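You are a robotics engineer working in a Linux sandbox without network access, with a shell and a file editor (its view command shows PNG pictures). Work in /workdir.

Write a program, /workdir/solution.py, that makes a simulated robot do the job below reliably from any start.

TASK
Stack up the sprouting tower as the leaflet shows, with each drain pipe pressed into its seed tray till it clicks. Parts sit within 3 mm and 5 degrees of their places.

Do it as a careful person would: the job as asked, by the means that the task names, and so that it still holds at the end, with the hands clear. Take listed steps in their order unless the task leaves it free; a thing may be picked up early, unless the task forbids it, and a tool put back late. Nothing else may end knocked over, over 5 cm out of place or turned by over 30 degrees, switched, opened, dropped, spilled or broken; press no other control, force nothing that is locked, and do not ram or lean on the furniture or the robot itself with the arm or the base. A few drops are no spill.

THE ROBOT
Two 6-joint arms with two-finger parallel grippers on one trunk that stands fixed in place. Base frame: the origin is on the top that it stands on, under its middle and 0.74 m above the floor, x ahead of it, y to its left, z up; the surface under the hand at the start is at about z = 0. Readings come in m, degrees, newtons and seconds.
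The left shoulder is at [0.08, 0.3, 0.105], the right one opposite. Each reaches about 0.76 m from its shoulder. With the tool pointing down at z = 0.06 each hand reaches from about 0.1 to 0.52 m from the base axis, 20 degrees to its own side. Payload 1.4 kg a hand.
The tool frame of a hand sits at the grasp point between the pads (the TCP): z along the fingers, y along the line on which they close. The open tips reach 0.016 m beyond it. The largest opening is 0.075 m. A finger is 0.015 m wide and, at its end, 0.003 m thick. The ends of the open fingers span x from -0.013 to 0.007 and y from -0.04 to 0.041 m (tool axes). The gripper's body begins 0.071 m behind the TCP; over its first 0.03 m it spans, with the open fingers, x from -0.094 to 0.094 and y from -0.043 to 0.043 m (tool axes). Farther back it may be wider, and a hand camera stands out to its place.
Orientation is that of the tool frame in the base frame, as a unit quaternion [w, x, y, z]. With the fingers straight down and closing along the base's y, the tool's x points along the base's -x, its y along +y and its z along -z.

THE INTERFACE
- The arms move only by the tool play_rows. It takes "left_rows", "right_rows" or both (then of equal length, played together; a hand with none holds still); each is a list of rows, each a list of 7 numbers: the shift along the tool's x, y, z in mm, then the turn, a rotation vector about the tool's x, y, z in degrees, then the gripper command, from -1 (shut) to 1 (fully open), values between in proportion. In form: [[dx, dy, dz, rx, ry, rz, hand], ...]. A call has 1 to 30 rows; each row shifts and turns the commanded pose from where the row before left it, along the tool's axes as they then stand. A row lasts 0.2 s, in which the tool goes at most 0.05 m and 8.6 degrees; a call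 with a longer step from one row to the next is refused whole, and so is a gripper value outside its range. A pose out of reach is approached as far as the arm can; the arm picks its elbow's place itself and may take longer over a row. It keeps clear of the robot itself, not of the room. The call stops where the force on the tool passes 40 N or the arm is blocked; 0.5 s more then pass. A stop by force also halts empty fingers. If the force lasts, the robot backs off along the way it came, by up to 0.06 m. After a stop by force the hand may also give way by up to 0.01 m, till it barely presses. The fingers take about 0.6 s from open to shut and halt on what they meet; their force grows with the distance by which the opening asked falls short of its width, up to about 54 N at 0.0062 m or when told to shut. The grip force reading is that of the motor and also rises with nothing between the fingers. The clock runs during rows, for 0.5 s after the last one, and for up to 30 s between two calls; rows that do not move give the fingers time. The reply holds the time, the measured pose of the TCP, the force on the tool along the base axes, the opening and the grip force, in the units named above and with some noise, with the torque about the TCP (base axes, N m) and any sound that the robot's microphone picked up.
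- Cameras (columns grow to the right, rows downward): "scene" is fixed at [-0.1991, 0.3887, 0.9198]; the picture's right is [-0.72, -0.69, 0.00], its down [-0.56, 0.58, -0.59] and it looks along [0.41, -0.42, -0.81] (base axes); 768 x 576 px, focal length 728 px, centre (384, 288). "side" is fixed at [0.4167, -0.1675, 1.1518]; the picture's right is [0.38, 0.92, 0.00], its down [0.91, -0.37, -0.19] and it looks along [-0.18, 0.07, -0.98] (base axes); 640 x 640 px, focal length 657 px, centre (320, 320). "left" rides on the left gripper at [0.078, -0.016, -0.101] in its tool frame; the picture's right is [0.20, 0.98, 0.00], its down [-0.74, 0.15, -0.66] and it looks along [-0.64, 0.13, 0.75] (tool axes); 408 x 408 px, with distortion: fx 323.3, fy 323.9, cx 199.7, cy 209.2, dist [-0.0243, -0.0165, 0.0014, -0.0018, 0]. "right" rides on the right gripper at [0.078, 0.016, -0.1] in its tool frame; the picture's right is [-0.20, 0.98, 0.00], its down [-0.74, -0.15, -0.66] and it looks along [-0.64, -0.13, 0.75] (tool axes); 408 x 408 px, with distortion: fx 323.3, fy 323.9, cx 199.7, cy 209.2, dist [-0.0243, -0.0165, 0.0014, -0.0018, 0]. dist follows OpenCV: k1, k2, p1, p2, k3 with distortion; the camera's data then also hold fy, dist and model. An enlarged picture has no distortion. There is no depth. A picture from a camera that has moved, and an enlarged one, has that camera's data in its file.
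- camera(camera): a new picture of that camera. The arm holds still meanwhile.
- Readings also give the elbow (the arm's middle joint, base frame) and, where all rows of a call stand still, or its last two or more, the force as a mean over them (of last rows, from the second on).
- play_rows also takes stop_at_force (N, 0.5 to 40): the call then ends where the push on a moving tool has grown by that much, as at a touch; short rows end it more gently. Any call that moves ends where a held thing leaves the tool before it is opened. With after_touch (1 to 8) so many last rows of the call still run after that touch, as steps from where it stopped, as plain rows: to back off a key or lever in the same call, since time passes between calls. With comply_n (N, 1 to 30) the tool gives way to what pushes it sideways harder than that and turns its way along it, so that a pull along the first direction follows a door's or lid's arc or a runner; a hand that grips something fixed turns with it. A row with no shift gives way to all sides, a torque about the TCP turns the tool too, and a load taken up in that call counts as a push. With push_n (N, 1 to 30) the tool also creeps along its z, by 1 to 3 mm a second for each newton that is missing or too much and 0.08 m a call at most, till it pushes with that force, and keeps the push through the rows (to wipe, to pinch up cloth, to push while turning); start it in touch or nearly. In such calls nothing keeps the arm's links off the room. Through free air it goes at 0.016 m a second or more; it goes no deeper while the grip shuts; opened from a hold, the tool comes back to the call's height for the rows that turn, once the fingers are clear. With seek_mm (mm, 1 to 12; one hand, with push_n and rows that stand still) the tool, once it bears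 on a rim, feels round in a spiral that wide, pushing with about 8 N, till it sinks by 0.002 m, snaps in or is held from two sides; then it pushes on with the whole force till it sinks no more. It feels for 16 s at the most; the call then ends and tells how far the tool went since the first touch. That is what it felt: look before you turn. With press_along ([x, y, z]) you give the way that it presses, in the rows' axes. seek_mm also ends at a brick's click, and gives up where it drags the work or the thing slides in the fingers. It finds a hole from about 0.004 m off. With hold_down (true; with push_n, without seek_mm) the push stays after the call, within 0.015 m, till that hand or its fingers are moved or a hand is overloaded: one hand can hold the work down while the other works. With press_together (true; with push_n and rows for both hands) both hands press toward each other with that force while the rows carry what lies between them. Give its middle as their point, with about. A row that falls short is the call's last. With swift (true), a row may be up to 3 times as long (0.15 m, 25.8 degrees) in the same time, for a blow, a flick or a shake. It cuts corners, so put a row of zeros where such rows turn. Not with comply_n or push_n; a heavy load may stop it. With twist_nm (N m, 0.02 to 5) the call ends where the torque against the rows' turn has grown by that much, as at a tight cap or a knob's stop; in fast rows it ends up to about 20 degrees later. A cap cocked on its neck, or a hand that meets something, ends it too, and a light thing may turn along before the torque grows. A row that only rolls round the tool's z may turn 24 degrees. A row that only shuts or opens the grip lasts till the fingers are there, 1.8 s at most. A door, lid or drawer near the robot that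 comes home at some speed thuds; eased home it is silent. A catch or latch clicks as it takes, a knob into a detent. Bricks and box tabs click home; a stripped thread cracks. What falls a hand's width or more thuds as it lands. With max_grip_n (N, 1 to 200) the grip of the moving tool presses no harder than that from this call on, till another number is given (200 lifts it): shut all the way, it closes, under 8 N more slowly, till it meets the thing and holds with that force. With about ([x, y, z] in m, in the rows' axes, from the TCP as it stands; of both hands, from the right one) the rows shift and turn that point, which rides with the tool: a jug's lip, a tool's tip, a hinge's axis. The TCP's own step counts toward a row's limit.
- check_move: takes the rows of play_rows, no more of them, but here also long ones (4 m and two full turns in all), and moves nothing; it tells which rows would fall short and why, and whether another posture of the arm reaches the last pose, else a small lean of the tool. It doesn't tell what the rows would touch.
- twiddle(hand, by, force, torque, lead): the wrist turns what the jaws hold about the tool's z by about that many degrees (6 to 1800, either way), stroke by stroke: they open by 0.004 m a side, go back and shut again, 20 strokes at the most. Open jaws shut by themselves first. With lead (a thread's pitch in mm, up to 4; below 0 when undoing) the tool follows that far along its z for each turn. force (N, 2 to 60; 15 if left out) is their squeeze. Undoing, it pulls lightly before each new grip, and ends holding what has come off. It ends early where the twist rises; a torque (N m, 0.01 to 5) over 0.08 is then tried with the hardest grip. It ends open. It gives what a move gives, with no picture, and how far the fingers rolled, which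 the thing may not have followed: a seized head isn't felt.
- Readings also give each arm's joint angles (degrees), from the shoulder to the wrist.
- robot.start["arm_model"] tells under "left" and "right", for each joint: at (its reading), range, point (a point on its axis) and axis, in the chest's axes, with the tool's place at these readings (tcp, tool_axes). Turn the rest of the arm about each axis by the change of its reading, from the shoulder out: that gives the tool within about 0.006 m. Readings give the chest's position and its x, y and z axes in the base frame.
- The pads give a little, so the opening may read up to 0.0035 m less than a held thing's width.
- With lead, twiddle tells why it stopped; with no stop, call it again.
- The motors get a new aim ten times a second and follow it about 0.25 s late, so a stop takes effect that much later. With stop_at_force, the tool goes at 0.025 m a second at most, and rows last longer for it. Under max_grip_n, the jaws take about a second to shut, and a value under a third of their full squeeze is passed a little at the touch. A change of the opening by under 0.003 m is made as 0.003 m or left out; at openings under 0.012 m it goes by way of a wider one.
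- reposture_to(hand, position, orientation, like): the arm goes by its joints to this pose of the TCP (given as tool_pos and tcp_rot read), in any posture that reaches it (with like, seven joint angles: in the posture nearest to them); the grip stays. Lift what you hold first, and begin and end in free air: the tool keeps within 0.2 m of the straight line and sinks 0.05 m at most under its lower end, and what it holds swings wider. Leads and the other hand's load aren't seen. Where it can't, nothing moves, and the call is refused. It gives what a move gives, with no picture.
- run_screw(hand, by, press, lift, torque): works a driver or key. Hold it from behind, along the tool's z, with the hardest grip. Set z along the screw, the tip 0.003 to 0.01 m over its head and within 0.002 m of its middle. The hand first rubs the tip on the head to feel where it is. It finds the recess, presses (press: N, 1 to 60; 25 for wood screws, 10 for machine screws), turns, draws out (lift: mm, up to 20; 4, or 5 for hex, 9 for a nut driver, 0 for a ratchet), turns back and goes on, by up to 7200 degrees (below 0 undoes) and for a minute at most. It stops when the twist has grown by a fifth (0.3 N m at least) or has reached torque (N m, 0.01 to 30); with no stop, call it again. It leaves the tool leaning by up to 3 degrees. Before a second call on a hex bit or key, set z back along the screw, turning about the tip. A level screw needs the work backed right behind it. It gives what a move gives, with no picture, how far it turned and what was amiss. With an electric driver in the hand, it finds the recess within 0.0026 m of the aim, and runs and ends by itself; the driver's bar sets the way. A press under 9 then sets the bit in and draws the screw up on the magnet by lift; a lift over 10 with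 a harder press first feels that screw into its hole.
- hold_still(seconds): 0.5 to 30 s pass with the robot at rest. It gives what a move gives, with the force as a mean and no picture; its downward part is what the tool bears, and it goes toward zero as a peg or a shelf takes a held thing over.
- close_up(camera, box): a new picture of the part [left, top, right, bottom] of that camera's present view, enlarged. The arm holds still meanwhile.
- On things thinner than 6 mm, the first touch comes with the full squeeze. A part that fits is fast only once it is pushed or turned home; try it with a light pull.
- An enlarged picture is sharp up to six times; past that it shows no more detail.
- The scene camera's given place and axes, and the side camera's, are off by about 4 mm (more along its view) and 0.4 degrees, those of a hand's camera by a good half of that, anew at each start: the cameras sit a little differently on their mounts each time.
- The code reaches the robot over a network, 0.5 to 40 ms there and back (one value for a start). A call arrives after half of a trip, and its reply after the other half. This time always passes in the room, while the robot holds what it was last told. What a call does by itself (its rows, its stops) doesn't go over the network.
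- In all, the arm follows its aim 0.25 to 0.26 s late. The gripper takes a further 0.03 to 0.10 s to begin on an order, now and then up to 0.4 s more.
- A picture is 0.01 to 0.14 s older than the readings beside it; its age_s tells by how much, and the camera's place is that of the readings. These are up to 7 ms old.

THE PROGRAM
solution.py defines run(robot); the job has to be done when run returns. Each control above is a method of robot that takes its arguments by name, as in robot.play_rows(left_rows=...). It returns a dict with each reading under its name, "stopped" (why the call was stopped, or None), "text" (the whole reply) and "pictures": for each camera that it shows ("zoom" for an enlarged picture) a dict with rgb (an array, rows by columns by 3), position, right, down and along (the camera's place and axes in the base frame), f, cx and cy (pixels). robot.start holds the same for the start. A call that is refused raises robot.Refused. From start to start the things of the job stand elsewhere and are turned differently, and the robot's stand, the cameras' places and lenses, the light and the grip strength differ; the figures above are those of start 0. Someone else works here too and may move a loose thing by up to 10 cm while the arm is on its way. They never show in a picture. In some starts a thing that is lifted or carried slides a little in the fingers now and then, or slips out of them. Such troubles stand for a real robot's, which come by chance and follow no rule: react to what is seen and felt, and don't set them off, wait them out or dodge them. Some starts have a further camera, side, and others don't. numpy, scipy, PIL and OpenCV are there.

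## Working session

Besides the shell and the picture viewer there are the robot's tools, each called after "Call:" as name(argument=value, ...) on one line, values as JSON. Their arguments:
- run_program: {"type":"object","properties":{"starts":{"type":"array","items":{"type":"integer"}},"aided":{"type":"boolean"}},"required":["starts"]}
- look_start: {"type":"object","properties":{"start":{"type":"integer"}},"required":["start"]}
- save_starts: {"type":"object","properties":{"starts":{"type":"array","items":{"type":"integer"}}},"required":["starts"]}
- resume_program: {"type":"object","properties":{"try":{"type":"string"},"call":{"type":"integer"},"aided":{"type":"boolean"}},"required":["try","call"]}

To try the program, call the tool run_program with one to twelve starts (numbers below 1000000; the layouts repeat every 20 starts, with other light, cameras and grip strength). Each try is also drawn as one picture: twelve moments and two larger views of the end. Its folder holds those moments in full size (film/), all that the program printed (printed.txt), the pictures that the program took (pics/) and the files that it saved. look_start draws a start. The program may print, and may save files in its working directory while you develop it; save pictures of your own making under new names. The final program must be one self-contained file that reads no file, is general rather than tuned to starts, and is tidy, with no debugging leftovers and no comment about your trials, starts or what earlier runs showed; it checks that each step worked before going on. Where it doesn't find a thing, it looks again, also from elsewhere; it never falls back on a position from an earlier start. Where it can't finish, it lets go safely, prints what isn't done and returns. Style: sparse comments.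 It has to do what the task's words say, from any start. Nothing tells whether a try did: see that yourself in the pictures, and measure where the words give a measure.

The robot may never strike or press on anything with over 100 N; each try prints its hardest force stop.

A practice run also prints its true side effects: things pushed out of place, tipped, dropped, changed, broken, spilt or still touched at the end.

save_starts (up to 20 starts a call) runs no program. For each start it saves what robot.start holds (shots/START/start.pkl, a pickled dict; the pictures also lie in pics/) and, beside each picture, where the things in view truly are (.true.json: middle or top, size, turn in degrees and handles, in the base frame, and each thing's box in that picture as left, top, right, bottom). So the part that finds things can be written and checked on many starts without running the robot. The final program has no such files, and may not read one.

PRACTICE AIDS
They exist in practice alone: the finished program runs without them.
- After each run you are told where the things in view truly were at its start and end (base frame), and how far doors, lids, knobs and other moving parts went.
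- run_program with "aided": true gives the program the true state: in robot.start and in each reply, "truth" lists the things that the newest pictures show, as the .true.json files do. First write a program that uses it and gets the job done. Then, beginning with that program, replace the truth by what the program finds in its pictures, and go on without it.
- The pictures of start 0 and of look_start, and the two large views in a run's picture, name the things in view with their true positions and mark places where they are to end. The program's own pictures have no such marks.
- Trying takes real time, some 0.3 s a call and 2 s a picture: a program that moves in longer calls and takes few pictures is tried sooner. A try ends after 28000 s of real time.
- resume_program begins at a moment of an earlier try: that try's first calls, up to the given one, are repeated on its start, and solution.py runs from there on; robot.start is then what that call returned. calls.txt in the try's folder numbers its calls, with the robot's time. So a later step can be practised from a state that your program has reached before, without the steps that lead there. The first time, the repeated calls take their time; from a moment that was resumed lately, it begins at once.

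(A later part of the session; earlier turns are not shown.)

```bash
cd /workdir && sed -n 1,420p src/h_job.py
```

```text
# ---------------------------------------------------------------- the job

STEPS = [TRAY, PIPE, MESH, BELL] * 3 + [LID]
FOOT, FLOOR, BOSS, PLUG = 0.008, 0.012, 0.0165, 0.007
WATCHING_ROOM = 0.31
OVER_THE_FINGERS = np.array([-0.48, 0, 0.88])  # where a hand's camera sees best
RIM_GLARE = 0.0007
DETOUR = 20.0  # the cost of putting a part down on its way
LEFT_HANDICAP = {TRAY: DETOUR, LID: DETOUR}  # at the tower the left arm is stretched far, and the right one watches badly
STIFFNESS = np.array([80.0, 80.0, 80.0, 10.0, 10.0, 10.0])


def seat_of(shape, base):
    """The height of a part's seat over the origin of the basin or tray that takes it, how far above the seat it
    first meets an edge, and how far above the seat the fingers let it go."""
    if shape in (TRAY, LID):
        return base.shape.high - FOOT, FOOT, 0.0015
    return {PIPE: (BOSS - PLUG, PLUG, 0.0015), MESH: (FLOOR, TRAY.high - FLOOR, 0.003), BELL: (FLOOR, 0.021, 0.0095)}[shape]


def seated(shape, base):
    return body_at(shape, base.at(seat_of(shape, base)[0]), base.axis)


def offset_in(base, body):
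    """A body's distance from another's axis, its height along it, and the angle between their axes."""
    p = apply(inv(base.T), body.origin)
    return math.hypot(p[0], p[1]), p[2], angle(base.axis, body.axis)


def glare(base, eye):
    """How much farther off a tray in the tower is than its glossy rim makes it look."""
    ray = base.middle - eye
    return unit(ray - base.axis * (ray @ base.axis)) * RIM_GLARE * (base.shape is TRAY)


def squared(held, hold):
    """A part's pose in the tool's frame, once the flat of the fingers has set it straight."""
    middle = [held.middle[0], hold.body.middle[1], held.middle[2]]
    axis = held.axis * ([0, 1, 0] if abs(hold.body.axis[1]) > 0.9 else [1, 0, 1])
    return body_at(held.shape, middle, axis, held.shape.middle[2])


def rest_posture(side, outward, radius, height, lean):
    yaw = outward if side == "left" else -outward
    return inverse(side, pose(tool_axes(yaw, lean), arm_base(side) + heading(yaw) * radius + UP * height))[0]


class Job:
    def __init__(self, robot):
        self.room, self.link = Room(), Link(robot)
        self.left, self.right = self.arms = [Arm(self.link, "left"), Arm(self.link, "right")]
        self.cameras = [Camera(self.link, name) for name in ("scene", "side") if name in robot.start["pictures"]]
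        self.rest = {arm: rest_posture(arm.side, 70, 0.17, 0.19, 12) for arm in self.arms}
        self.tried, self.unaccounted, self.rng = [], False, np.random.default_rng(0)

    def other(self, arm):
        return self.left if arm is self.right else self.right

    @staticmethod
    def solids(arm, margin=0.0):
        return arm_solids(arm.side, arm.q, arm.opening, margin) + ([arm.held.moved(arm.T)] if arm.held else [])

    def surroundings(self, arm, leave_out=()):
        """The things that an arm must keep clear of, and the faces that they stand on."""
        room, shift = self.room, translation(arm.offset)
        things = [s.moved(shift) for s in room.fixtures + room.sockets + room.loose + room.tower if s not in leave_out]
        return things, [s.moved(shift) for s in room.supports]

    def obstacles(self, arm):
        """All that is in an arm's way. Loose things may have been moved, so it keeps above their height everywhere."""
        things, supports = self.surroundings(arm)
        return Obstacles(things + supports + self.solids(self.other(arm), 0.005) + [CLUTTER])

    def try_travel(self, arm, goal):
        corners = find_path(arm.side, arm.q, goal, arm.opening, arm.held, self.obstacles(arm))
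        if corners is not None:
            arm.sweep(corners)
        return corners is not None

    def travel(self, arm, goal):
        if not self.try_travel(arm, goal):
            raise Setback(f"no free path for the {arm.side} arm")

    def visit(self, arm, goal):
        """Take an empty hand to a posture that it can do without, if there is ample room."""
        return self.obstacles(arm).clearance(arm_points(arm.side, goal, OPEN), 0.03) >= 0.03 and self.try_travel(arm, goal)

    def hover(self, arm, T, way, least, most):
        """Travel to a pose from which the tool can go straight in to T; an empty hand keeps that place well in view."""
        obstacles, things, options = self.obstacles(arm), Obstacles(self.surroundings(arm)[0]), []
        backward = -T[:3, 2] / max(-T[:3, 2] @ way, 0.7) - way
        for lift, share in itertools.product(np.linspace(least, most, 5), (0,) if arm.held else (0, 0.5, 1)):
            above = within_reach(arm.side, shifted(T, (way + backward * share) * lift))
            if above is not None:
                q = inverse(arm.side, above)[0]
                room = obstacles.clearance(arm_points(arm.side, q, arm.opening, arm.held), 1.5 * TRAVEL_ROOM)
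                cost = 0.15 * lift - room - min(room, 0.015)
                if not arm.held:
                    cost += 0.3 * max(np.linalg.norm(apply(inv(above), T[:3, 3])[:2] - [0.005, 0]) - 0.015, 0)
                    cost += 0.03 * things.hide(apply(above, arm.mount[:3, 3]), apply(T, [0, 0, 0.012]))
                options.append((cost, q))
        if not options:
            raise Setback("the way in is out of reach")
        self.travel(arm, min(options, key=lambda o: o[0])[1])

    def withdraw(self, arm, shift):
        arm.exit = None
        path = [within_reach(arm.side, T, 1.0) for T in line(arm.T, shifted(arm.T, shift), 0.008)]
        path = [inverse(arm.side, T)[0] for T in path if T is not None]
        if path:
            arm.follow(path)

    def park(self, arm):
        if np.abs(arm.q - self.rest[arm]).max() > 5:
            self.travel(arm, self.rest[arm])

    # ---- looking

    def calibrate(self, arm):
        """Find where the hand's camera truly sits, from where it sees the fingertips."""
        rays = {}
        for outward in (12, 55, 75, 0, -68, -80, 35, 100):
            if not self.visit(arm, rest_posture(arm.side, outward, 0.19, 0.17, 5)):
                continue
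            for s in {1, -1} - set(rays):
                tip = np.array([0.007, s * (arm.opening / 2 + 0.0016), 0.0155])
                view = arm.look(apply(arm.T, [tip]))
                uv = fingertip(view)
                if uv is not None:
                    ray = unit(view.ray(uv)) @ arm.T[:3, :3]
                    rays[s] = (np.eye(3) - np.outer(ray, ray), tip)
            if len(rays) == 2:
                eye = np.linalg.solve(sum(P for P, _ in rays.values()), sum(P @ tip for P, tip in rays.values()))
                if max(np.linalg.norm(P @ (eye - tip)) for P, tip in rays.values()) < 0.0004:
                    arm.mount, arm.blind = pose(arm.mount[:3, :3], eye), 0.0004
                    return
                rays = {}

    def arms_in(self, camera):
        shift = translation(camera.offset - (self.left.offset + self.right.offset) / 2)
        return [s.moved(shift) for arm in self.arms for s in self.solids(arm)]

    def glance(self):
        """Bring the map up to date with the fixed cameras."""
        wanted = [BASIN] if any(arm.held for arm in self.arms) else COUNT
        for camera in self.cameras:
            view = self.room.view(camera, self.arms_in(camera))
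            if camera is not self.cameras[0]:
                self.room.register(camera, view)
            self.room.forget_moved(camera, view)
            self.room.search(camera, view, wanted)

    def survey(self, wanted, enough, rounds=3):
        """Look for the wanted kinds of part from one place after another, till there is enough."""
        self.glance()
        if enough():
            return
        for arm in self.arms:
            self.park(arm)
        self.glance()
        looks = [(self.left, -35), (self.right, -40), (self.right, 15), (self.left, -65), (self.left, -8), (self.right, 50),
                 (self.right, -12), (self.right, -70)]
        for radius, lean in ((0.17, 3), (0.33, 10), (0.1, -10))[:rounds]:
            for arm, outward in looks:
                if not enough() and not arm.held:
                    self.park(self.other(arm))
                    arm.set_opening(OPEN)
                    if self.visit(arm, rest_posture(arm.side, outward, radius, 0.17 if lean > 0 else 0.13, lean)):
                        view = self.room.view(arm, self.solids(self.other(arm)))
                        self.room.register(arm, view)
                        self.room.search(arm, view, wanted, 0.022)

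    def vantage(self, point):
        """Take a hand to where its camera looks down on a point with nothing in the way; gives that arm."""
        options = []
        for arm in self.arms:
            self.park(arm)
            target, things = point + arm.offset, Obstacles(self.surroundings(arm)[0])
            for yaw, radius, height, lean in self.rng.uniform([-25, 0.1, 0.09, -15], [25, 0.45, 0.3, 35], (3000, 4)):
                yaw += bearing(target - arm_base(arm.side))
                T = pose(tool_axes(yaw, lean), arm_base(arm.side) + heading(yaw) * radius + UP * height)
                (q, margin), eye = inverse(arm.side, T), apply(T, arm.mount[:3, 3])
                aside = angle(target - eye, T[:3, :3] @ OVER_THE_FINGERS)
                if margin > 4 and aside < 9:
                    cost = (aside / 7) ** 2 + (angle(eye - target, UP) / 20) ** 2 + (np.linalg.norm(eye - target) / 0.07 - 3.7) ** 2
                    options.append((cost + 8 * things.hide(eye, target) + self.rng.uniform(0, 1.5), arm, q))
        for _, arm, q in sorted(options, key=lambda o: o[0])[:30]:
            arm.set_opening(OPEN)
            if self.visit(arm, q):
                return arm
        raise Setback("no place from which to look")

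    def examine(self, part):
        """Make a part out afresh, from near by."""
        arm = self.vantage(part.middle)
        view = self.room.view(arm, self.solids(self.other(arm)))
        self.room.register(arm, view, part.middle)
        self.room.loose.remove(part)
        self.room.search(arm, view, [part.shape], 0.022)

    def search_tower(self, due):
        """Look for missing parts in the tower and on it; True if the part that is due has fallen into its seat."""
        room, known = self.room, list(self.room.tower)
        self.glance()
        room.tower = room.tower or known  # a fallen tray may hide the basin
        if not room.missing():
            return False
        arm = self.vantage(self.base().at(0.7 * self.base().shape.high))
        base = self.base().moved(translation(arm.offset if arm.tower_offset is None else arm.tower_offset))
        view = arm.look(hull(base, 0.035))
        outline = room.outline(base)
        base = base.moved(slide(view, outline))
        seen = refind(base, view, self.tower_at, outline[0].shape)
        base = seen if seen.score > 0.45 else base
        may_sit = due in (MESH, BELL) or due is PIPE and self.link.clicked
        if may_sit and due in room.missing() and colour_share(view, seated(due, base)) > 0.3:
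            with contextlib.suppress(Setback):
                self.inspect(arm, due, base, [])
                return True
        for shape in room.missing():
            level = base.at(FLOOR + 0.01) if shape.small else seated(shape, base).middle
            hiders = [] if shape in (TRAY, LID) else [base] + room.contents(base)
            alike = [b for b in room.contents(base) if b.shape.colour == shape.colour]
            for spot in colour_spots(view, shape, open_mask(view, view.hiders + hiders[:1], level[2]), alike, level[2]):
                if np.linalg.norm(spot - level) < TRAY.radius:
                    close = arm.look(hull(body_at(shape, spot, UP, shape.middle[2]), 0.014))
                    found = identify(close, shape, spot, hiders, 0.008)
                    if found.score > 0.55 and found.seen > 60 and colour_share(close, found) > (0.8 if shape in (TRAY, LID) else 0.3):
                        room.loose.append(found.moved(carrying(base, self.base())))
                        break
        return False

    def prepare(self):
        scene = self.cameras[0]
        self.room.find_furniture(scene.look(None, self.arms_in(scene)), scene.offset)
        area = np.array([(x, y, 0.02) for x in np.linspace(0.18, 0.52, 8) for y in np.linspace(-0.55, 0.33, 20)])
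        for arm in self.arms:
            arm.sync()
            self.calibrate(arm)
            things, options = Obstacles(self.surroundings(arm)[0]), []
            for outward, (radius, lean, cost) in itertools.product((70, 90), ((0.22, 20, 0), (0.17, 12, 3), (0.38, 25, 6))):
                q = rest_posture(arm.side, outward, radius, 0.19, lean)
                hidden = np.min([s.first_hit(scene.T[:3, 3], area) for s in arm_solids(arm.side, q, OPEN)], 0) < 1
                options.append((cost + outward / 20 + hidden.sum() - 3000 * things.clearance(arm_points(arm.side, q, OPEN), 0.05), q))
            self.rest[arm] = min(options, key=lambda o: o[0])[1]
            self.park(arm)
        for camera in self.cameras:
            self.room.find_furniture(camera.look(None, self.arms_in(camera)), camera.offset)
        self.survey(COUNT, lambda: all(shape.small for shape in self.room.missing()), 1)
        return True

    # ---- choosing

    def base(self):
        return self.room.base()

    def tower_at(self, base):
        """The top of the tower but for its topmost basin or tray, given where that one is seen."""
        return self.room.contents(base) + self.room.tiers(base)[1:2]

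    def placing(self, arm, held, opening, least=3.0):
        """The cost and the tool pose of putting a held part on its seat."""
        base = self.base().moved(translation(arm.offset))
        height, entry, release = seat_of(held.shape, base)
        if held.shape in (TRAY, LID) and np.linalg.norm((base.origin - arm_base(self.other(arm).side))[:2]) < WATCHING_ROOM:
            return np.inf, None
        things, supports = self.surroundings(arm, [b for b in self.room.tower if b.shape not in (BASIN, TRAY)])
        seat = body_at(held.shape, base.at(height + release - 0.001), base.axis)
        lifts = (entry - release + 0.006, entry + 0.025)
        cost, T = best_pose(arm.side, held, seat, base.axis, lifts, opening, Obstacles(things), Obstacles(supports), least=least)
        if T is not None and held.shape is PIPE:
            lever = jacobian(arm.side, inverse(arm.side, T)[0], seat.origin)[2, 3:5] * 180 / math.pi
            cost += (np.linalg.norm(lever) / 0.025) ** 2
        return cost, T

    def picking(self, arm, part, hold, extra=(), least=3.0):
        """The cost and the tool pose of taking a part; there may be extra things in the way."""
        body = part.moved(translation(arm.offset))
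        things, supports = self.surroundings(arm, [part])
        things += [b.moved(translation(arm.offset)) for b in extra]
        lifts = (0.012 if part.middle[2] > 0.05 else min(0.02, 1.3 * part.extent), 0.035, 0.05)
        return best_pose(arm.side, hold.body, body, way_out(body), lifts, hold.opening, Obstacles(things), Obstacles(supports),
                         least=least, eye=arm.mount[:3, 3] if part.shape.small else None)

    def ways(self, shape):
        """For each arm and hold, what it costs to get a part that is taken so on to its seat."""
        direct = {(arm, hold): self.placing(arm, hold.body, hold.opening)[0] + LEFT_HANDICAP.get(shape, 3) * (arm is self.left)
                  for arm in self.arms for hold in HOLDS[shape] if hold.use == "place"}
        costs = {}
        for arm in self.arms:
            passed_on = 3 + min(cost + h.cost for (a, h), cost in direct.items() if a is not arm)
            for hold in HOLDS[shape]:
                onward = passed_on if hold.use == "pass" else direct.get((arm, hold), DETOUR)
                costs[arm, hold] = hold.cost + min(onward, DETOUR)
        return costs

    def easiest(self, part, costs, limit=np.inf, extra=()):
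        """The cost, arm and hold of the best way to take a part; no arm if there is none under the limit."""
        best = (limit, None, None)
        for (arm, hold), cost in sorted(costs.items(), key=lambda c: c[1]):
            cost += sum(1 + 1 * (a is arm) + 2 * (a is arm and h is hold) for p, a, h in self.tried if Room.overlap(p, part))
            if cost < best[0]:
                best = min(best, (cost + self.picking(arm, part, hold, extra)[0], arm, hold), key=lambda b: b[0])
        return best

    def astray(self):
        return [b for b in self.room.loose if offset_in(self.base(), b)[0] < BASIN.radius]

    def hemmed_in(self, part):
        """Would a small part be hard to get at once the tower has grown?"""
        near = part.shape.small and offset_in(self.base(), part)[0] < 0.2 and sum(Room.overlap(t[0], part) for t in self.tried) < 3
        return near and self.easiest(part, self.ways(part.shape), DETOUR, [seated(TRAY, self.base())])[1] is None

    def in_the_way(self, shape):
        """A part that must be moved away before this step, and the arm and hold for that."""
        astray = self.astray()
        for part in self.room.loose:
            if part.shape is not shape and (part in astray if astray else shape is TRAY and self.hemmed_in(part)):
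                _, arm, hold = self.easiest(part, {(arm, hold): hold.cost for arm in self.arms for hold in HOLDS[part.shape]})
                if arm is not None:
                    return part, arm, hold

    def choose(self, shape):
        """The part, arm and hold for this step. Parts that would be harder to get later go first."""
        costs, options = self.ways(shape), []
        parts = [b for b in self.astray() if b.shape is shape] or self.room.parts(shape)
        for part in parts:
            cost, arm, hold = self.easiest(part, costs)
            if shape is TRAY:
                cost -= 15 * np.linalg.norm(part.origin - arm_base("right"))
            else:
                cost += 40 * min(offset_in(self.base(), part)[0], 0.2)
            options.append((cost, part, arm, hold))
        cost, *choice = min(options, key=lambda o: o[0], default=(np.inf,))
        if cost == np.inf:
            for part in parts:
                self.examine(part)
            raise Setback(f"no way to get at a {shape.name}")
        return choice

    # ---- taking

    def sight(self, arm, expected, others, hiders=()):
        """A first look at a part that should be near where it is expected."""
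        shape = expected.shape
        if not shape.small:
            view = arm.look(hull(expected, 0.025), hiders)
            seen = refind(expected, view, others)
            return seen if seen.score > 0.45 and seen.support > 15 else None
        view = arm.look(hull(expected, 0.03), hiders)
        large = [b for b in others if not b.shape.small]
        spots = colour_spots(view, shape, open_mask(view, view.hiders + large, expected.middle[2]), [], expected.middle[2])
        spots.sort(key=lambda p: np.linalg.norm(p - expected.middle))
        for spot, reach in [(p, 0.014) for p in spots[:1]] + [(expected.middle, 1)] + [(p, 0.03) for p in spots[:2]]:
            if np.linalg.norm(spot - expected.middle) < reach:
                close = arm.look(hull(body_at(shape, spot, UP, shape.middle[2]), 0.011), hiders)
                guesses = [fit(expected.moved(translation(spot - expected.middle)), [close], 0.005, 6, around) for around in (large, others)]
                guesses.append(identify(close, shape, spot, large, 0.006))
                seen = likeliest(max((track(b, [close], 0.001, 2, around) for b in guesses), key=lambda b: b.score) for around in (large, others))
                if seen.score > (0.53 if shape is BELL else 0.58) and seen.seen > 80:
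                    return seen

    def close_in(self, arm, seen, T, hold, way, others, hiders=()):
        """Go in to the tool pose T at a part, correcting by sight on the way, and shut the fingers."""
        small = seen.shape.small
        size = {PIPE: 0.0007, BELL: 0.001}.get(seen.shape, 0.0015)
        outside, tip = 0.02 if small else 0.024, np.array([0, 0, 0.012])
        for lift in (outside + 0.012, outside, 0, 0, 0):
            goal = shifted(T, way * lift)
            goal = within_reach(arm.side, goal, 1.0) if lift > outside else goal
            if goal is None:
                continue
            arm.exit = way * (0.07 - lift)
            tolerance = leeway(size, way * size * (2.5 if lift else 0.8), T[:3, 1] * (0.0007 if lift else 0.002))
            if np.linalg.norm(goal[:3, 3] - arm.T[:3, 3]) > 0.004:
                arm.glide(goal, 0.008 if lift else 0.004, lift > 0)
            if lift <= outside:
                arm.settle(goal, tip, tolerance, 1.8)
            now = track(seen, [arm.look(hull(seen, 0.006), hiders)], 0.003 if lift else 0.0015, 3 if lift else 2, others)
            if not lift and now.seen < 40:
                now = seen
            if now.score < 0.4 or np.linalg.norm(now.middle - seen.middle) > (0.012 if lift else 0.005 if small else 0.008):
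                raise Setback(f"the {seen.shape.name} is not where it was")
            T, seen = carrying(seen, now) @ T, now
            miss = np.linalg.norm(gauge(tolerance) @ arm.error(T, tip)[:3])
            if not lift and miss < 1.6:
                break
        else:
            if miss > 3:
                raise Setback(f"the fingers did not get round the {seen.shape.name}")
        before = arm.T
        arm.set_opening(0)
        least = 0.005 if hold.use == "shift" else max(hold.width - 0.0042, 0.001)
        if not least < arm.opening < hold.width + (0.003 if small else 0.004):
            arm.set_opening(hold.opening)
            raise Setback(f"the fingers missed the {seen.shape.name}")
        arm.hold, arm.held, arm.goes = hold, squared(seen.moved(inv(before)), hold), 0

    def check_load(self, arm, view=None, others=()):
        """See how the held part lies in the fingers now; it can only have slid or swung between them."""
        body, R = arm.held.moved(arm.T), arm.T[:3, :3]
        view = view or arm.look(hull(body, 0.012))

        def within(start, shift, tilt):
            return track(start, [view], R * [shift, 0.0006, shift], R * [1.0, tilt, 1.0], others)

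        seen = within(body, 0.001, 2)
        if seen.score < 0.6:
            wider = max((within(within(body, s, t), 0.001, 2) for s, t in ((0.003, 7), (0.006, 16))), key=lambda b: b.score)
            seen = wider if wider.score > seen.score + 0.05 else seen
        if seen.score < 0.4:
            raise Setback(f"the {body.shape.name} can't be seen in the fingers")
        arm.held = seen.moved(inv(arm.T))
        return seen

    def anchor(self, arm, seen):
        """Map the things close to a small part by the same camera, for the room between them counts."""
```

```bash
cd /workdir && sed -n 420,860p src/h_job.py
```

```text
        """Map the things close to a small part by the same camera, for the room between them counts."""
        room = self.room
        sockets = sorted((b for b in room.sockets if not Room.overlap(b, seen.moved(translation(-arm.offset)))),
                         key=lambda b: np.linalg.norm(b.middle + arm.offset - seen.middle))
        for thing in room.tower[:1] + sockets[:1] + room.loose:
            body = thing.moved(translation(arm.offset))
            if body.distance(seen.middle[None])[0] > 0.028:
                continue
            others = [b.moved(translation(arm.offset)) for b in room.tower + room.loose if b is not thing] + [seen]
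            view, spread = arm.look(hull(body, 0.012)), (-0.007, 0, 0.007) if thing.shape is SOCKET else (0,)
            now = likeliest(track(body.moved(translation([x, y, 0])), [view], leeway(0.0008, np.eye(3)[:, :2] * 0.003), 1.5, others)
                            for x in spread for y in spread)
            now = track(now, [view], 0.001, 1, others)
            shift = (now.middle - body.middle) * [1, 1, 0]
            if now.score < (0.42 if thing.shape is SOCKET else 0.5) or now.support < 15:
                continue
            if thing.shape is BASIN:
                arm.offset = arm.offset + shift
            elif thing.shape is SOCKET:
                room.sockets = [b.moved(translation(shift)) for b in room.sockets]
            else:
                room.loose[room.loose.index(thing)] = thing.moved(translation(shift))

    def fetch(self, part, arm, hold):
        shape, room = part.shape, self.room
        self.tried.append((part, arm, hold))
        self.park(self.other(arm))
        arm.set_opening(max(hold.opening, 0.04))
        self.hover(arm, self.picking(arm, part, hold)[1], way_out(part), 0.045, 0.09)
        room.register(arm, room.view(arm, []), part.middle)
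        room.loose.remove(part)
        others = [b.moved(translation(arm.offset)) for b in room.loose + room.tower]
        seen = self.sight(arm, part.moved(translation(arm.offset)), others)
        if seen is None:
            raise Setback(f"the {shape.name} has gone from its place")
        arm.offset[2] = np.clip(seen.middle[2] - part.middle[2], -0.012, 0.012)
        found = seen.moved(translation(-arm.offset))
        twin = next((b for b in room.parts(shape) if Room.overlap(b, found, 0.005)), None)
        if twin and np.linalg.norm(twin.middle - found.middle) < np.linalg.norm(part.middle - found.middle):
            room.loose[room.loose.index(twin)], part = part, twin
        if np.linalg.norm(found.middle - part.middle) < 0.015 and angle(found.axis, part.axis) < 20:
            arm.offset = seen.middle - part.middle
        if shape.small:
            self.anchor(arm, seen)
        found = seen.moved(translation(-arm.offset))
        room.loose.append(found)
        T = self.picking(arm, found, hold, least=1.5)[1]
        if T is None:
            raise Setback(f"the {shape.name} lies otherwise than thought")
        if np.linalg.norm(rotvec(T[:3, :3] @ arm.T[:3, :3].T)) > 25:
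            self.hover(arm, T, way_out(found), 0.045, 0.09)
            seen = self.sight(arm, seen, others) or seen
            T = carrying(found.moved(translation(arm.offset)), seen) @ T
        arm.set_opening(hold.opening)
        others = [b.moved(translation(arm.offset)) for b in room.loose + room.tower if b is not found]
        self.close_in(arm, seen, T, hold, way_out(seen), others)
        room.loose.remove(found)
        self.withdraw(arm, way_out(seen) * 0.07)
        self.check_load(arm)
        return arm

    def meeting(self, giver, taker):
        """Poses in mid air at which the taker can get the part from the giver."""
        shape, rng, options = giver.held.shape, self.rng, []
        holds = [(h.cost + self.placing(taker, h.body, h.opening)[0], h) for h in HOLDS[shape] if h.use == "place"]
        holds = [h for h in sorted(holds, key=lambda h: h[0])[:6] if h[0] < np.inf]
        around = [Obstacles(self.surroundings(arm)[0] + [CLUTTER]) for arm in (giver, taker)]
        toward, nothing = bearing(arm_base(taker.side) - arm_base(giver.side)), Obstacles([])
        for n in range(400):
            if len(options) > 12 or options and n > 120:
                break
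            point = rng.uniform([0.2, -0.06, 0.11], [0.4, 0.14, 0.22])
            rise = math.radians(rng.uniform(0, 80))
            axis = heading(toward + rng.uniform(-70, 70)) * math.cos(rise) + UP * math.sin(rise)
            body = body_at(shape, point, axis)
            giving, G = best_pose(giver.side, giver.held, body, UP, (0.005,), OPEN / 2, around[0], nothing, 20)
            if G is None:
                continue
            q = inverse(giver.side, G)[0]
            if around[0].clearance(arm_points(giver.side, q, OPEN / 2), 0.02) < 0.02:
                continue
            partner = Obstacles(arm_solids(giver.side, q, giver.opening, 0.001))
            for cost, hold in holds:
                taking, T = best_pose(taker.side, hold.body, body, axis, (0.05, 0.02), hold.opening, partner, nothing, 15)
                if T is not None and around[1].clearance(arm_points(taker.side, inverse(taker.side, T)[0], hold.opening), 0.02) >= 0.02:
                    upward = (T @ taker.mount)[2, 2]
                    options.append((cost + giving + taking + 2 * max(upward + 0.3, 0), q, hold, inv(G) @ T))
        return min(options, key=lambda o: o[0])[1:] if options else None

    def hand_over(self, giver):
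        """Pass the part on if there is a way; gives the arm that has it then."""
        taker, planned = self.other(giver), giver.held
        meeting = self.meeting(giver, taker)
        if meeting is None:
            return giver
        q, hold, relative = meeting
        self.park(taker)
        self.travel(giver, q)
        giver.relax()
        body = self.check_load(giver)
        T = carrying(planned.moved(giver.T), body) @ giver.T @ relative
        taker.set_opening(0.045)
        self.hover(taker, T, body.axis, 0.055, 0.08)
        for seen in scan(taker.look(hull(body, 0.03)), body, 0.04)[:3]:
            hiders = hand_solids(carrying(body, seen) @ giver.T, giver.opening, 0.001)
            view = taker.look(hull(seen, 0.008), hiders)
            seen = track(ranged(seen, view, (0, -0.06, 0.06, -0.12, 0.12), 0.002, 4), [view], 0.001, 2)
            if seen.score > 0.55:
                break
        else:
            raise Setback(f"the {body.shape.name} can't be seen in the other hand")
        taker.set_opening(hold.opening)
        self.close_in(taker, seen, carrying(body, seen) @ T, hold, seen.axis, [], hiders)
        giver.hold = giver.held = None
        giver.set_opening(body.shape.radius * 2 + 0.018)
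        self.withdraw(taker, seen.axis * 0.06)
        self.check_load(taker)
        return taker

    # ---- putting

    def posts(self, spotter, busy):
        """Postures, the best first, from which the free arm's camera has a clear view of the top of the tower."""
        base, options = self.base().moved(translation(spotter.offset)), []
        target = base.at(base.shape.high + 0.01)
        rims = np.array([target + heading(a) * 0.06 + UP * z for a in range(0, 360, 20) for z in (0.05 - target[2], -0.012, 0.045)])
        obstacles = Obstacles(self.obstacles(spotter).solids + busy)
        lens, sight = spotter.mount[:3, 3] - WRIST_IN_TOOL, spotter.mount[:3, :3] @ unit([0, 1.2 * target[2] - 0.31, 1.0])
        for azimuth, radius, z, roll in self.rng.uniform([-140, 0.12, 0.08, -80], [140, 0.7, 0.3, 80], (6000, 4)):
            eye = wrist = arm_base(spotter.side) + heading(azimuth) * radius ** 2 + UP * (target[2] + z)
            if not 0.2 < np.linalg.norm(target - wrist) < 0.44:
                continue
            for _ in range(3):
                rise = 90 - angle(eye - target, UP)
                R = rot(target - eye, roll) @ tool_axes(bearing(target - eye), 65 - rise)
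                R = turn_onto(R @ sight, target - eye) @ R
                eye = wrist + R @ lens
            S, distance = pose(R, wrist - R @ WRIST_IN_TOOL), np.linalg.norm(target - eye)
            q, margin = inverse(spotter.side, S)
            if margin > 4 and abs(q[4]) < 75 and 12 < rise < 52 and distance > 0.19:
                balls = arm_points(spotter.side, q, OPEN)
                room = min(own_clearance(spotter.side, q, balls) + 0.01, obstacles.clearance(balls, 0.04))
                if room > 0.024:
                    view = View(spotter.camera.lens, S @ spotter.mount)
                    hidden = np.min([s.first_hit(view.eye, rims) for s in busy + hand_solids(S, OPEN)], 0) < 1
                    hidden |= ~view.inside(view.project(rims), 8)
                    options.append((4 * hidden.mean() + 3 * distance + ((rise - 30) / 22) ** 2 + (q[4] / 150) ** 2 - 20 * room, q))
                    if len(options) > 50:
                        break
        return [q for _, q in sorted(options, key=lambda o: o[0])]

    def post(self, spotter, arm, T):
        spotter.set_opening(OPEN)
        for q in self.posts(spotter, self.solids(arm)[:-1] + arm_solids(arm.side, inverse(arm.side, T)[0], arm.opening))[:4]:
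            if self.try_travel(spotter, q):
                return spotter.relax()
        raise Setback("no place from which to watch the tower")

    def watch(self, spotter, arm, seen, base):
        """A picture from the side of the part over the tower, which shows how the two arms' readings differ."""
        hiders = [s.moved(carrying(arm.held.moved(arm.T), seen)) for s in arm_solids(arm.side, arm.q, arm.opening, 0.002)]
        view = spotter.look(np.vstack([hull(base, 0.004), hull(seen, 0.008)]), hiders)
        seen = ranged(fit(seen, [view], 0.003, 2, [base]), view, (0, -0.013, 0.013), 0.001, 1, [base])
        if seen.score < 0.45:
            raise Setback(f"the {seen.shape.name} can't be seen over the tower")
        self.between_arms = carrying(arm.held.moved(arm.T), seen)
        return seen, view

    def find_tower(self, spotter, arm, base):
        """See the tower from the side: gives its top tier, and that tier moved a little toward the basin's axis."""
        room = self.room
        seen = self.check_load(arm).moved(carrying(self.base().moved(translation(arm.offset)), base))
        view = spotter.look(np.vstack([hull(base, 0.04), hull(seen, 0.04)]))
        turn = slide(view, room.outline(base) + [seen])
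        outline = room.outline(base.moved(turn))
        seen = refind(seen.moved(turn), view, outline[:1])
        base = refind(base.moved(turn), view, lambda b: [seen] + self.tower_at(b), outline[0].shape)
        seen, view = self.watch(spotter, arm, seen, base)
        views, ray = [view], base.middle - view.eye
        if base.shape is TRAY:
            views.append(spotter.look(np.vstack([hull(b, 0.004) for b in room.tiers(base)[1:]]), view.hiders))
        tiers, support = max((fit_stack(room.tiers(base.moved(translation(ray * s))), views, lambda b: [seen] + room.contents(b))
                              for s in (0, -0.02, 0.02)), key=lambda r: r[1])
        if support < 30:
            raise Setback("the tower is not where it was")
        base = tiers[0]
        inward = 0.7 * (tiers[-1].middle - base.at((tiers[-1].middle - base.origin) @ base.axis) - glare(base, view.eye))
        print("   stack", round(support), np.round(inward / 0.7 * 1e3, 1))
        return base, base.moved(translation(glare(base, view.eye) + unit(inward) * min(np.linalg.norm(inward), 0.0008)))

    def sight_seat(self, arm, base, first):
        """See the held part and the tray that takes it; gives that tray and the body to centre on."""
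        shape, body = arm.held.shape, arm.held.moved(arm.T)
        views = [arm.look()]
        if first:
            outline = self.room.outline(base)
            base = base.moved(slide(views[0], outline, [body]))
            base = refind(base, views[0], lambda b: [body] + self.tower_at(b), outline[0].shape)
        if shape.small:
            views.append(arm.look(np.vstack([hull(body, 0.006), hull(body_at(HUB, base.at(FLOOR), base.axis), 0.004)])))
        body = self.check_load(arm, views[-1], [base] + self.tower_at(base))
        for used, shift, tilt in ((views[:1], 0.002, 1.5), (views, 0.0012, 1)):
            base = track(base, used, shift, tilt, lambda b: [body] + self.tower_at(b))
        if base.score < 0.45 or base.support < 10:
            raise Setback("the tower is not where it was")
        if shape is BELL:
            hub = body_at(HUB, base.at(FLOOR), base.axis)
            hub = track(hub, views[1:], leeway(0.0004, base.T[:3, :2] * 0.0012), 0.3, [base, body] + self.tower_at(base)[:1])
            if hub.score > 0.45:
                return base, body_at(TRAY, hub.at(HUB.high), base.axis, FLOOR + HUB.high)
        return base, base if shape.small else base.moved(translation(glare(base, views[0].eye)))

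    def place(self, arm, T):
        shape, hold, spotter = arm.held.shape, arm.hold, self.other(arm)
        stacked, self.unaccounted = shape in (TRAY, LID), True
        base = target = self.base().moved(translation(arm.offset))
        height, entry, release = seat_of(shape, base)
        level = release + 0.4 * max(entry - 0.01, 0)
        top = entry + 0.003 + 3.7 * shape.radius * (entry + 0.005 - level)
        clear, size = base.shape.high - height - release, 0.0006 if shape.small else 0.0007
        self.park(spotter)
        self.hover(arm, T, base.axis, clear + 0.025, clear + 0.05)
        if stacked:
            self.post(spotter, arm, T)
            offset = spotter.offset if spotter.tower_offset is None else spotter.tower_offset
            watched, mark = self.find_tower(spotter, arm, self.base().moved(translation(offset)))
            base = target = mark.moved(inv(self.between_arms))
        else:
            base, target = self.sight_seat(arm, base, True)
        if np.linalg.norm(base.origin - self.base().origin - arm.offset) > (0.04 if arm.tower_offset is None else 0.022):
            raise Setback("the tower is not where it was")
        arm.tower_offset = base.origin - self.base().origin
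        arm.offset = arm.tower_offset.copy()
        arm.exit = base.axis * (clear + 0.035 + 0.015 * stacked)
        tolerance = leeway(size, base.axis * 0.0012)

        def look(sunk=False):
            nonlocal base, target
            if stacked and sunk:
                self.check_load(arm)
            elif stacked:
                seen, view = self.watch(spotter, arm, self.check_load(arm).moved(self.between_arms), watched)
                if track(watched, [view], 0.001, 0.3, [seen] + self.tower_at(watched)).score < 0.25:
                    raise Setback("the tower is not where it was")
                base = target = mark.moved(inv(self.between_arms))
            else:
                base, target = self.sight_seat(arm, base, False)
            aside, above, _ = offset_in(target, arm.held.moved(arm.T))
            print(f"   look {aside * 1e3:.1f} {(above - height) * 1e3:.1f} {_:.1f}")
            return aside, above - height

        def over_seat(gap):
            upright = carrying(arm.held.moved(T), body_at(shape, target.at(height + level), target.axis)) @ T
            return swung(arm.side, upright, arm.held.origin, target.axis * (gap - level))

        def centre():
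            arm.glide(over_seat(top), 0.004)
            for n in range(6):
                aside, above = look()
                askew = np.linalg.norm(arm.error(over_seat(top), arm.held.origin)[3:])
                if n == 5 or aside < 1.4 * size and abs(above - top) < 0.002 and askew < 1.7:
                    return aside < 0.002
                arm.settle(over_seat(top), arm.held.origin, tolerance, 1.0)

        def lower(gap):
            for n in range(3):
                if not arm.creep(target.at(height + gap), -target.axis, arm.held.origin, tolerance, 1.0):
                    return False
                aside, above = look(gap < entry)
                if above > gap + 0.003 or n == 2 or aside < (0.0013 if shape is BELL else 1.4 * size):
                    return above <= gap + 0.003 and aside < 0.003

        arm.glide(within_reach(arm.side, over_seat(top + 0.009), 1.0), 0.008)
        look()
        self.link.clicked, stages = False, np.linspace(top, release, 2 + int((top - release) / 0.015))[1:]
        for _ in range(3):
            centred, home = centre(), base
            if centred and all(lower(gap) for gap in stages):
                break
        else:
            raise Setback(f"the {shape.name} did not go down to its seat")
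        if shape is PIPE and not self.press(arm, -base.axis) and look()[1] > 0.0007:
            raise Setback("the pipe did not click home")
        middle = home if shape is PIPE else base
        aside, above, _ = offset_in(middle, arm.held.moved(arm.T))
        if shape.small and aside > (0.0012 if shape is BELL else size):
            arm.creep(middle.at(above), -base.axis, arm.held.origin, tolerance, 1.0)
        arm.hold = arm.held = None
        arm.set_opening(hold.opening)
        self.withdraw(arm, arm.exit)
        if stacked:
            self.inspect(spotter, shape, watched, self.solids(arm, 0.008))
        else:
            self.inspect(arm, shape, base, [])

    def inspect(self, eye, shape, base, hiders):
        """Enter the part that was let go into the tower if it sits as it should, else among the loose ones."""
        height = seat_of(shape, base)[0]
        views = [eye.look(np.vstack([hull(base, 0.006), hull(seated(shape, base), 0.006)]), hiders)]
        for shift, tilt in [(leeway(0.0002, views[0].T[:3, :2] * 0.001), 0.15)] if hiders else [(0.004, 2), (0.001, 1)]:
            base = track(base, views, shift, tilt, lambda b: [seated(shape, b)] + self.tower_at(b))
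        if shape.small:
            views.append(eye.look(hull(seated(shape, base), 0.01)))
        others = [base] + self.tower_at(base)
        seen = track(seated(shape, base), views, 0.001, 2, others)
        if seen.score < 0.55:
            seen = likeliest([seen, track(track(seen, views, 0.004, 6, others), views, 0.001, 2, others)])
        aside, above, lean = offset_in(base, seen)
        print(f"   inspect {shape.name} {seen.score:.2f} {aside * 1e3:.1f} {(above - height) * 1e3:.1f} {lean:.1f}")
        if seen.score > 0.45 and aside < 0.004 and abs(above - height) < 0.0025 and lean < (4 if shape.small else 2.8):
            self.room.tower.append(seated(shape, self.base()))
            self.unaccounted = False
            return
        if seen.score > 0.45:
            self.room.loose.append(seen.moved(carrying(base, self.base())))
        raise Setback(f"the {shape.name} does not sit right")

    def press(self, arm, way):
        """Push straight along the way, harder and harder, by aiming each soft joint past where it stands."""
        start, point = arm.q, apply(arm.T, arm.held.origin)
        for force in range(4, 37, 4):
            if not self.link.clicked:
                torque = jacobian(arm.side, arm.q, point)[:3].T @ way * force * 180 / math.pi
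                lead = np.degrees(torque / STIFFNESS) + arm.slip().mean(0) + STICTION * [0, 1, 0, 0, 0, 0]
                arm.play([forward(arm.side, start + lead)[0]] * 3)
                print("   press", force, np.round((apply(arm.T, arm.held.origin) - point) * 1e3, 1), self.link.clicked)
        arm.relax()
        return self.link.clicked

    def resting_place(self, arm):
        """A free spot from which the held part will be easy to take, in whichever way it can rest there."""
        shape, rng, options = arm.held.shape, self.rng, []
        things, supports = map(Obstacles, self.surroundings(arm))
        costs = self.ways(shape) if self.room.tower else {}
        taller = [seated(TRAY, self.base())] if costs and shape.small else []
        axes = resting_axes(shape)[2:] + [UP] * 12 + [-UP] * 4 * shape.small
        for _ in range(3000):
            point, axis = rng.uniform([0.14, -0.55, 0.0], [0.46, 0.33, 0.0]), rng.choice(axes)
            foot = np.array([[*(point + heading(a) * (shape.radius + 0.012) + arm.offset + UP * 0.009), 0] for a in range(0, 360, 30)])
            heights = [supports.clearance(foot[k:k + 1], 1) for k in range(len(foot))]
            room = things.clearance(np.vstack([foot, foot.mean(0)]), 0.04)
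            if np.ptp(heights) > 0.001 or room < (0.025 if shape.small else 0.008):
                continue
            body = self.room.grounded(body_at(shape, point + UP * (0.005 + shape.middle[2]), axis, shape.middle[2]), point + UP)
            above = body.moved(translation(arm.offset + UP * 0.004))
            cost, T = best_pose(arm.side, arm.held, above, UP, (0.016, 0.05), arm.hold.opening, things, supports)
            if T is not None:
                onward = self.easiest(body, costs, DETOUR, taller)[0]
                cost += 8 * ((abs(axis[2]) > 0.9) == (shape is PIPE)) + 20 * np.linalg.norm(point - [0.28, -0.05, 0.0]) - 50 * room
                options.append((cost + 2 * onward, onward < DETOUR, T, body))
                if sum(o[1] for o in options) > 11 or len(options) > 80:
                    break
        if not options:
            raise Setback(f"no place to put the {shape.name} down")
        return min(options, key=lambda o: o[0])[2:]

    def set_down(self, arm):
        T, body = self.resting_place(arm)
        opening = arm.hold.opening
        self.park(self.other(arm))
        self.hover(arm, T, UP, 0.04, 0.085)
        arm.exit = UP * 0.07
        arm.glide(shifted(T, UP * 0.008), 0.008)
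        arm.glide(shifted(T, -UP * 0.008), 0.003, False)
        arm.hold = arm.held = None
        arm.set_opening(opening)
        self.room.loose.append(body)
        self.withdraw(arm, arm.exit)

    # ---- the steps

    def laden(self):
        return next((arm for arm in self.arms if arm.held), None)

    def back_off(self):
        for arm in self.arms:
            if arm.held is not None and arm.opening < (0.001 if arm.held.shape is TRAY else 0.004):
                arm.hold, arm.held, self.unaccounted = None, None, True
            if arm.exit is not None:
                self.withdraw(arm, arm.exit)

    def persist(self, step, attempts):
        """Try a step till it says that it is done."""
        for _ in range(attempts):
            try:
                self.back_off()
                if step():
                    return True
            except Exception as trouble:
                print(f"{type(trouble).__name__}: {trouble}")
        return False

    def advance(self, shape):
        """One go at adding a part of this kind to the tower."""
        arm = self.laden()
        if arm or not self.room.tower:
            self.survey([BASIN], lambda: self.room.tower)
        if not arm:
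            if self.unaccounted and self.search_tower(shape):
                return True
            self.survey([shape], lambda: self.room.parts(shape))
            arm = self.fetch(*(self.in_the_way(shape) or self.choose(shape)))
        arm.goes += 1
        wanted = arm.held.shape is shape and arm.goes <= 3
        if wanted and arm.hold.use == "pass":
            arm = self.hand_over(arm)
        relay = shape in LEFT_HANDICAP and arm is self.left and arm.goes == 1 and len(self.tried) < 4
        if wanted and arm.hold.use == "place" and not relay:
            arm.offset = arm.offset if arm.tower_offset is None else arm.tower_offset.copy()
            T = self.placing(arm, arm.held, arm.hold.opening, 1.2)[1]
            if T is not None:
                self.place(arm, T)
                return True
        self.set_down(arm)

    def add(self, shape):
        self.tried = []
        return self.persist(lambda: self.advance(shape), 16)

    def leave(self):
        if self.laden():
            self.set_down(self.laden())
        for arm in self.arms:
            self.park(arm)
        return True


def run(robot):
    job = Job(robot)
    job.persist(job.prepare, 3)
    for n, shape in enumerate(STEPS):
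        if not job.add(shape):
            print("Not done: " + ", ".join(s.name for s in STEPS[n:]))
            break
    job.persist(job.leave, 4)
```

```bash
cd /workdir && cat src/e_find.py && cat dev/regset.py
```

```text
# ---------------------------------------------------------------- finding things

AREA = np.array([[0.06, -0.70], [0.64, 0.46]])
BOARD_HALF, BOARD_TOP = 0.135, 0.008
BOARD_FACE = np.array([(a * BOARD_HALF, b * BOARD_HALF, BOARD_TOP) for a, b in ((-1, -1), (1, -1), (1, 1), (-1, 1))])
LEAFLET_FACE = np.array([(0, -0.21, 0), (0.153, -0.21, 0.265), (0.153, 0.21, 0.265), (0, 0.21, 0)])
LYING_TILT = {PIPE: 98.0, BELL: 90.0}


def wood_mask(view):
    r, g, b = np.moveaxis(view.rgb, 2, 0)
    return (r > g) & (g > b) & (b > 0.25 * r) & (b < 0.75 * r) & (g > 0.6 * r) & (g < 0.9 * r)


def colour_mask(view, colour):
    if colour == "dark":
        return colour_match(view.rgb, "white") * (1 - colour_mask(view, "white"))
    mask = colour_match(view.rgb, colour)
    if colour == "white":
        wood = wood_mask(view)
        blue = view.rgb[..., 2]
        level = np.median(blue[wood]) if wood.mean() > 0.03 else np.percentile(blue, 35)
        mask = mask * ramp(blue, 1.35 * level, 1.6 * level)
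    return mask.astype(np.float32)


def open_mask(view, hiders, z=0.02):
    """Where the picture shows the level z with nothing in the way."""
    w, h = (view.size // 6).astype(int)
    uv = (np.dstack(np.meshgrid(np.arange(w), np.arange(h))).reshape(-1, 2) + 0.5) * view.size / [w, h]
    points = view.on_level(uv, z)
    free = view.ray(uv)[:, 2] < -0.15
    for hider in hiders:
        if free.any():
            free[free] = hider.first_hit(view.eye, points[free]) > 1
    return cv2.resize(free.reshape(h, w).astype(np.float32), tuple(view.size.astype(int)))


def silhouette(view, body):
    mask = np.zeros(view.rgb.shape[:2], np.uint8)
    t = np.linspace(0, 2 * np.pi, 24, endpoint=False)
    shape = body.shape
    for pair in np.stack([shape.a, shape.b], 1)[shape.normal[:, 0] > 0.01]:
        uv = view.project(apply(body.T, np.vstack([np.c_[r * np.cos(t), r * np.sin(t), 0 * t + z] for r, z in pair])))
        cv2.fillConvexPoly(mask, cv2.convexHull(np.clip(uv, -5000, 5000).astype(np.int32)), 1)
    return mask


def colour_share(view, body):
    inside = silhouette(view, body)
    return (colour_mask(view, body.shape.colour) * inside).sum() / max(inside.sum(), 1)


def colour_spots(view, shape, free, known, z=None):
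    """Places where the picture has a patch of the shape's colour and size that no known body accounts for."""
    mask = colour_mask(view, shape.colour)
    for body in known:
        mask[cv2.dilate(silhouette(view, body), np.ones((5, 5))) > 0] = 0
    cell, z = max(shape.radius / 8, 0.002), BOARD_TOP + shape.middle[2] if z is None else z
    x, y = np.meshgrid(*(np.arange(a, b, cell) for a, b in AREA.T))
    points = np.dstack([x, y, 0 * x + z])
    uv = view.project(points)
    seen = (view.sample(uv, free) * view.inside(uv) * (view.depth(points) > 0.03)).astype(np.float32)
    blur = 0.4 * cell * view.f / max(view.eye[2], 0.1)
    cover = view.sample(uv, cv2.GaussianBlur(mask, (0, 0), blur)) * seen
    n = int(2.4 * shape.extent / cell) + 1
    r = np.hypot(*np.mgrid[-n:n + 1, -n:n + 1]) * cell

    def share(region):
        kernel = np.float32(region / region.sum())
        weight = cv2.filter2D(seen, -1, kernel, borderType=cv2.BORDER_CONSTANT)
        return cv2.filter2D(cover, -1, kernel, borderType=cv2.BORDER_CONSTANT) / np.maximum(weight, 0.55)

    gap = 1.25 if shape.radius > 0.03 else 1.7
    score = share(r < 0.95 * shape.radius) - 0.8 * share((r > gap * shape.extent) & (r < (gap + 0.35) * shape.extent))
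    size = int(shape.radius / cell) | 1
    peak = (score >= cv2.dilate(score, np.ones((size, size)))) & (score > (0.15 if shape is MESH else 0.3))
    return list(points[peak][np.argsort(-score[peak])][:8])


def nearest_patch(view, body, least=0.1):
    """Where a small body would be if it were the patch of its colour next to where it is expected."""
    scale = view.f / view.depth(body.middle)
    r = body.shape.radius * scale
    mask = colour_mask(view, body.shape.colour)
    score = cv2.GaussianBlur(mask, (0, 0), 0.6 * r) - cv2.GaussianBlur(mask, (0, 0), 2 * r)
    v, u = np.indices(mask.shape)
    at = view.project(body.middle)
    score *= np.exp(-0.5 * (np.hypot(u - at[0], v - at[1]) / (0.018 * scale)) ** 2)
    _, best, _, uv = cv2.minMaxLoc(score)
    if best > least:
        return view.eye + view.ray(uv) * view.depth(body.middle)


def resting_axes(shape):
    lying = [rot(UP, a) @ rot([0, 1, 0], LYING_TILT[shape]) @ UP for a in range(0, 360, 15)] if shape in LYING_TILT else []
    return [UP, -UP] + lying if shape is not BASIN else [UP]


def identify(view, shape, point, others=(), depth_doubt=0.004):
    """The pose in which a shape that rests near this point fits the picture best."""
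    guesses = [body_at(shape, point, axis, shape.middle[2]) for axis in resting_axes(shape)]
    ray = unit(point - view.eye)
    if shape not in LYING_TILT:
        fits = [fit(g, [view], np.diag([0.013, 0.013, depth_doubt]), 6, others) for g in guesses]
        return max((fit(f, [view], 0.002, 3, others) for f in fits), key=lambda f: f.support * (1 if f.axis[2] > 0 else 0.6))
    mask, free = colour_mask(view, shape.colour), open_mask(view, list(others) + view.hiders, point[2])
    scale = view.f / view.depth(point)
    shrink = min(1.0, 1500 / scale)
    pad = int(0.04 * scale * shrink)
    signed = cv2.copyMakeBorder(cv2.resize((2 * mask - 1) * free, None, fx=shrink, fy=shrink, interpolation=cv2.INTER_AREA),
                                pad, pad, pad, pad, cv2.BORDER_CONSTANT)
    ranked, reach = [], int(0.008 * scale * shrink)
    for guess in guesses:
        outline = cv2.resize(silhouette(view, guess).astype(np.float32), None, fx=shrink, fy=shrink, interpolation=cv2.INTER_AREA)
        x, y, w, h = cv2.boundingRect((outline > 0).astype(np.uint8))
        if w:
            window = signed[y + pad - reach:y + pad + h + reach, x + pad - reach:x + pad + w + reach]
            _, overlap, _, at = cv2.minMaxLoc(cv2.matchTemplate(window, outline[y:y + h, x:x + w], cv2.TM_CCORR))
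            moved = view.on_level(view.project(point) + (np.array(at) - reach) / shrink, point[2])
            ranked.append((overlap, guess.moved(pose(np.eye(3), moved - point))))
    ranked = [guess for _, guess in sorted(ranked, key=lambda r: -r[0])]
    chosen = []
    for guess in ranked:
        if len(chosen) < 5 and all(angle(guess.axis, c.axis) > 25 for c in chosen):
            chosen.append(guess)
    doubt = 0.0015 * np.eye(3) + depth_doubt * np.outer(ray, ray)
    fits = [fit(guess, [view], doubt, 9, others) for guess in chosen] + [fit(g, [view], 0.005, 3, others) for g in guesses[:2]]
    return max(fits, key=lambda f: f.score * min(1, f.seen / 80))


def greenness(view, body):
    """Above zero for the trays' yellowish green, below zero for the lid's."""
    r, g, b = view.rgb[(silhouette(view, body) > 0) & (colour_match(view.rgb, "green") > 0.9)].T
    return float(np.clip((np.median((r - b) / g) - 0.08) / 0.06, -1, 1)) if len(g) else 0.0


def share_seen(view, body, others=()):
    points = apply(body.T, body.shape.rings(10))
    free = view.inside(view.project(points)) & (view.depth(points) > 0.03)
    for hider in [*view.hiders, *others]:
        if free.any():
            free[free] = hider.first_hit(view.eye, points[free]) > 1
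    return free.mean()


def find_plate(view, corners, colour, free, low, high):
    """Where a flat four-cornered face of that colour stands: its pose on the table, and how well it fits."""
    mask = cv2.GaussianBlur(colour_mask(view, colour), (0, 0), 1.5)
    rest = wood_mask(view).astype(np.float32) if colour == "dark" else 1 - mask
    rim = np.vstack([np.linspace(a, b, 24)[1:-1] for a, b in zip(corners, np.roll(corners, -1, 0))])
    inward = np.repeat([unit(d) for d in np.roll(corners, -2, 0) - np.roll(corners, -1, 0)], 22, 0)
    best = (low + high) / 2
    for span, step, turns, band in (((high - low) / 2, 0.008, (-10, -5, 0, 5, 10), 0.009), ((0.009, 0.009), 0.0015, range(-4, 5), 0.004)):
        x, y = np.meshgrid(*(c + np.arange(-s, s + 1e-6, step) for c, s in zip(best, span)))
        places, options = np.c_[x.ravel(), y.ravel(), 0 * x.ravel()], []
        for yaw in np.add(turns, best[2] if len(best) > 2 else 0):
            inner, outer = (view.project(places[:, None] + (rim + s * band * inward) @ rot(UP, yaw).T) for s in (1, -1))
            score = view.sample(inner, mask) * view.sample(outer, rest) * view.sample(inner, free) * view.inside(inner) * view.inside(outer)
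            k = score.mean(1).argmax()
            options.append((score[k].mean(), *places[k, :2], yaw))
        quality, *best = max(options)
    return pose(rot(UP, best[2]), [best[0], best[1], 0]), quality


def table_end(view, free):
    """How far to the right the picture shows the table's wood."""
    y, x = np.meshgrid(np.arange(-0.45, -0.95, -0.005), np.arange(0.0, 0.62, 0.01), indexing="ij")
    uv = view.project(np.dstack([x, y, 0 * x]))
    seen, rgb = (view.sample(uv, free) > 0.9) & view.inside(uv), view.sample(uv) + 1
    warmth = 1 - rgb[..., 2] / rgb[..., 0]
    usual = np.median((1 - view.rgb[..., 2] / (view.rgb[..., 0] + 1))[wood_mask(view)])
    wood = (seen & (warmth > max(0.8 * usual, 0.33))).sum(1)
    return y[(wood > 4) & (wood > 0.4 * seen.sum(1)), 0].min(initial=0)


def fingertip(view):
    """The end of the finger that rises from the foot of an enlarged picture, if it stands out clearly."""
    red = cv2.GaussianBlur(view.rgb[..., 0], (0, 0), 1.2)
    h, w = red.shape
    behind = np.percentile(red[:h // 3, w // 4:-w // 4], 3)
    labels = cv2.connectedComponents((red < 0.72 * behind).astype(np.uint8))[1]
    finger = labels == 1 + np.bincount(labels[-h // 8:, w // 4:-w // 4].ravel(), minlength=2)[1:].argmax()
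    rows, mm = np.flatnonzero(finger.any(1)), view.f / 138
    if not len(rows) or not h / 4 < rows[0] < 0.7 * h:
        return None
    band = finger[rows[0] + int(mm):rows[0] + int(2 * mm)]
    if 3.7 < band.sum(1).mean() / mm < 4.8:
        return np.array([np.nonzero(band)[1].mean() + 0.5, rows[0]])
# collects the first looks of all fetches: state, picture, and the offset that was found in the end
exec(open('/workdir/dev/run.py').read())
V=lambda s:np.array(s.split(),float)
def cases(pattern):
  for d in sorted(glob.glob('/workdir/runs/'+pattern)):
    R=Run(d.split('/')[-1]);st=None;ck=None
    for l in open(d+'/events.txt'):
        m=re.search(r'CHECKPOINT add (\d+)',l)
        if m: ck=int(m[1]);first=True
        m=re.search(r'> fetch (\w+)@\[(.*?)\].* (left|right)',l)
        if m: st=dict(R=R,run=d[-11:],shape=m[1],map=V(m[2]),arm=m[3],ck=ck) if first else None;first=False
        m=re.search(r'\[(\d+) .*> sight \w+ \w+@\[(.*?)\]',l)
        if m and st and 'exp' not in st: st['exp']=V(m[2]);st['n']=int(m[1])
        m=re.search(r'< sight \w+@\[(.*?)\]',l)
        if st and (m or 'gone from' in l):
            st['seen']=V(m[1]) if m else None
            job=R.state(st['ck']);arm=getattr(job,st['arm']);arm.read(R.reply(st['n']))
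            part=min(job.room.loose,key=lambda b:np.linalg.norm(b.middle-st['map']))
            if np.linalg.norm(part.middle-st['map'])<0.003:
                st.update(job=job,eye=arm,part=part,view=View(R.pic(st['n']),arm.T@arm.mount,hand_solids(arm.T,arm.opening,arm.blind)+[s.moved(translation(arm.offset)) for s in job.room.screens]))
                yield st
            st=None
```

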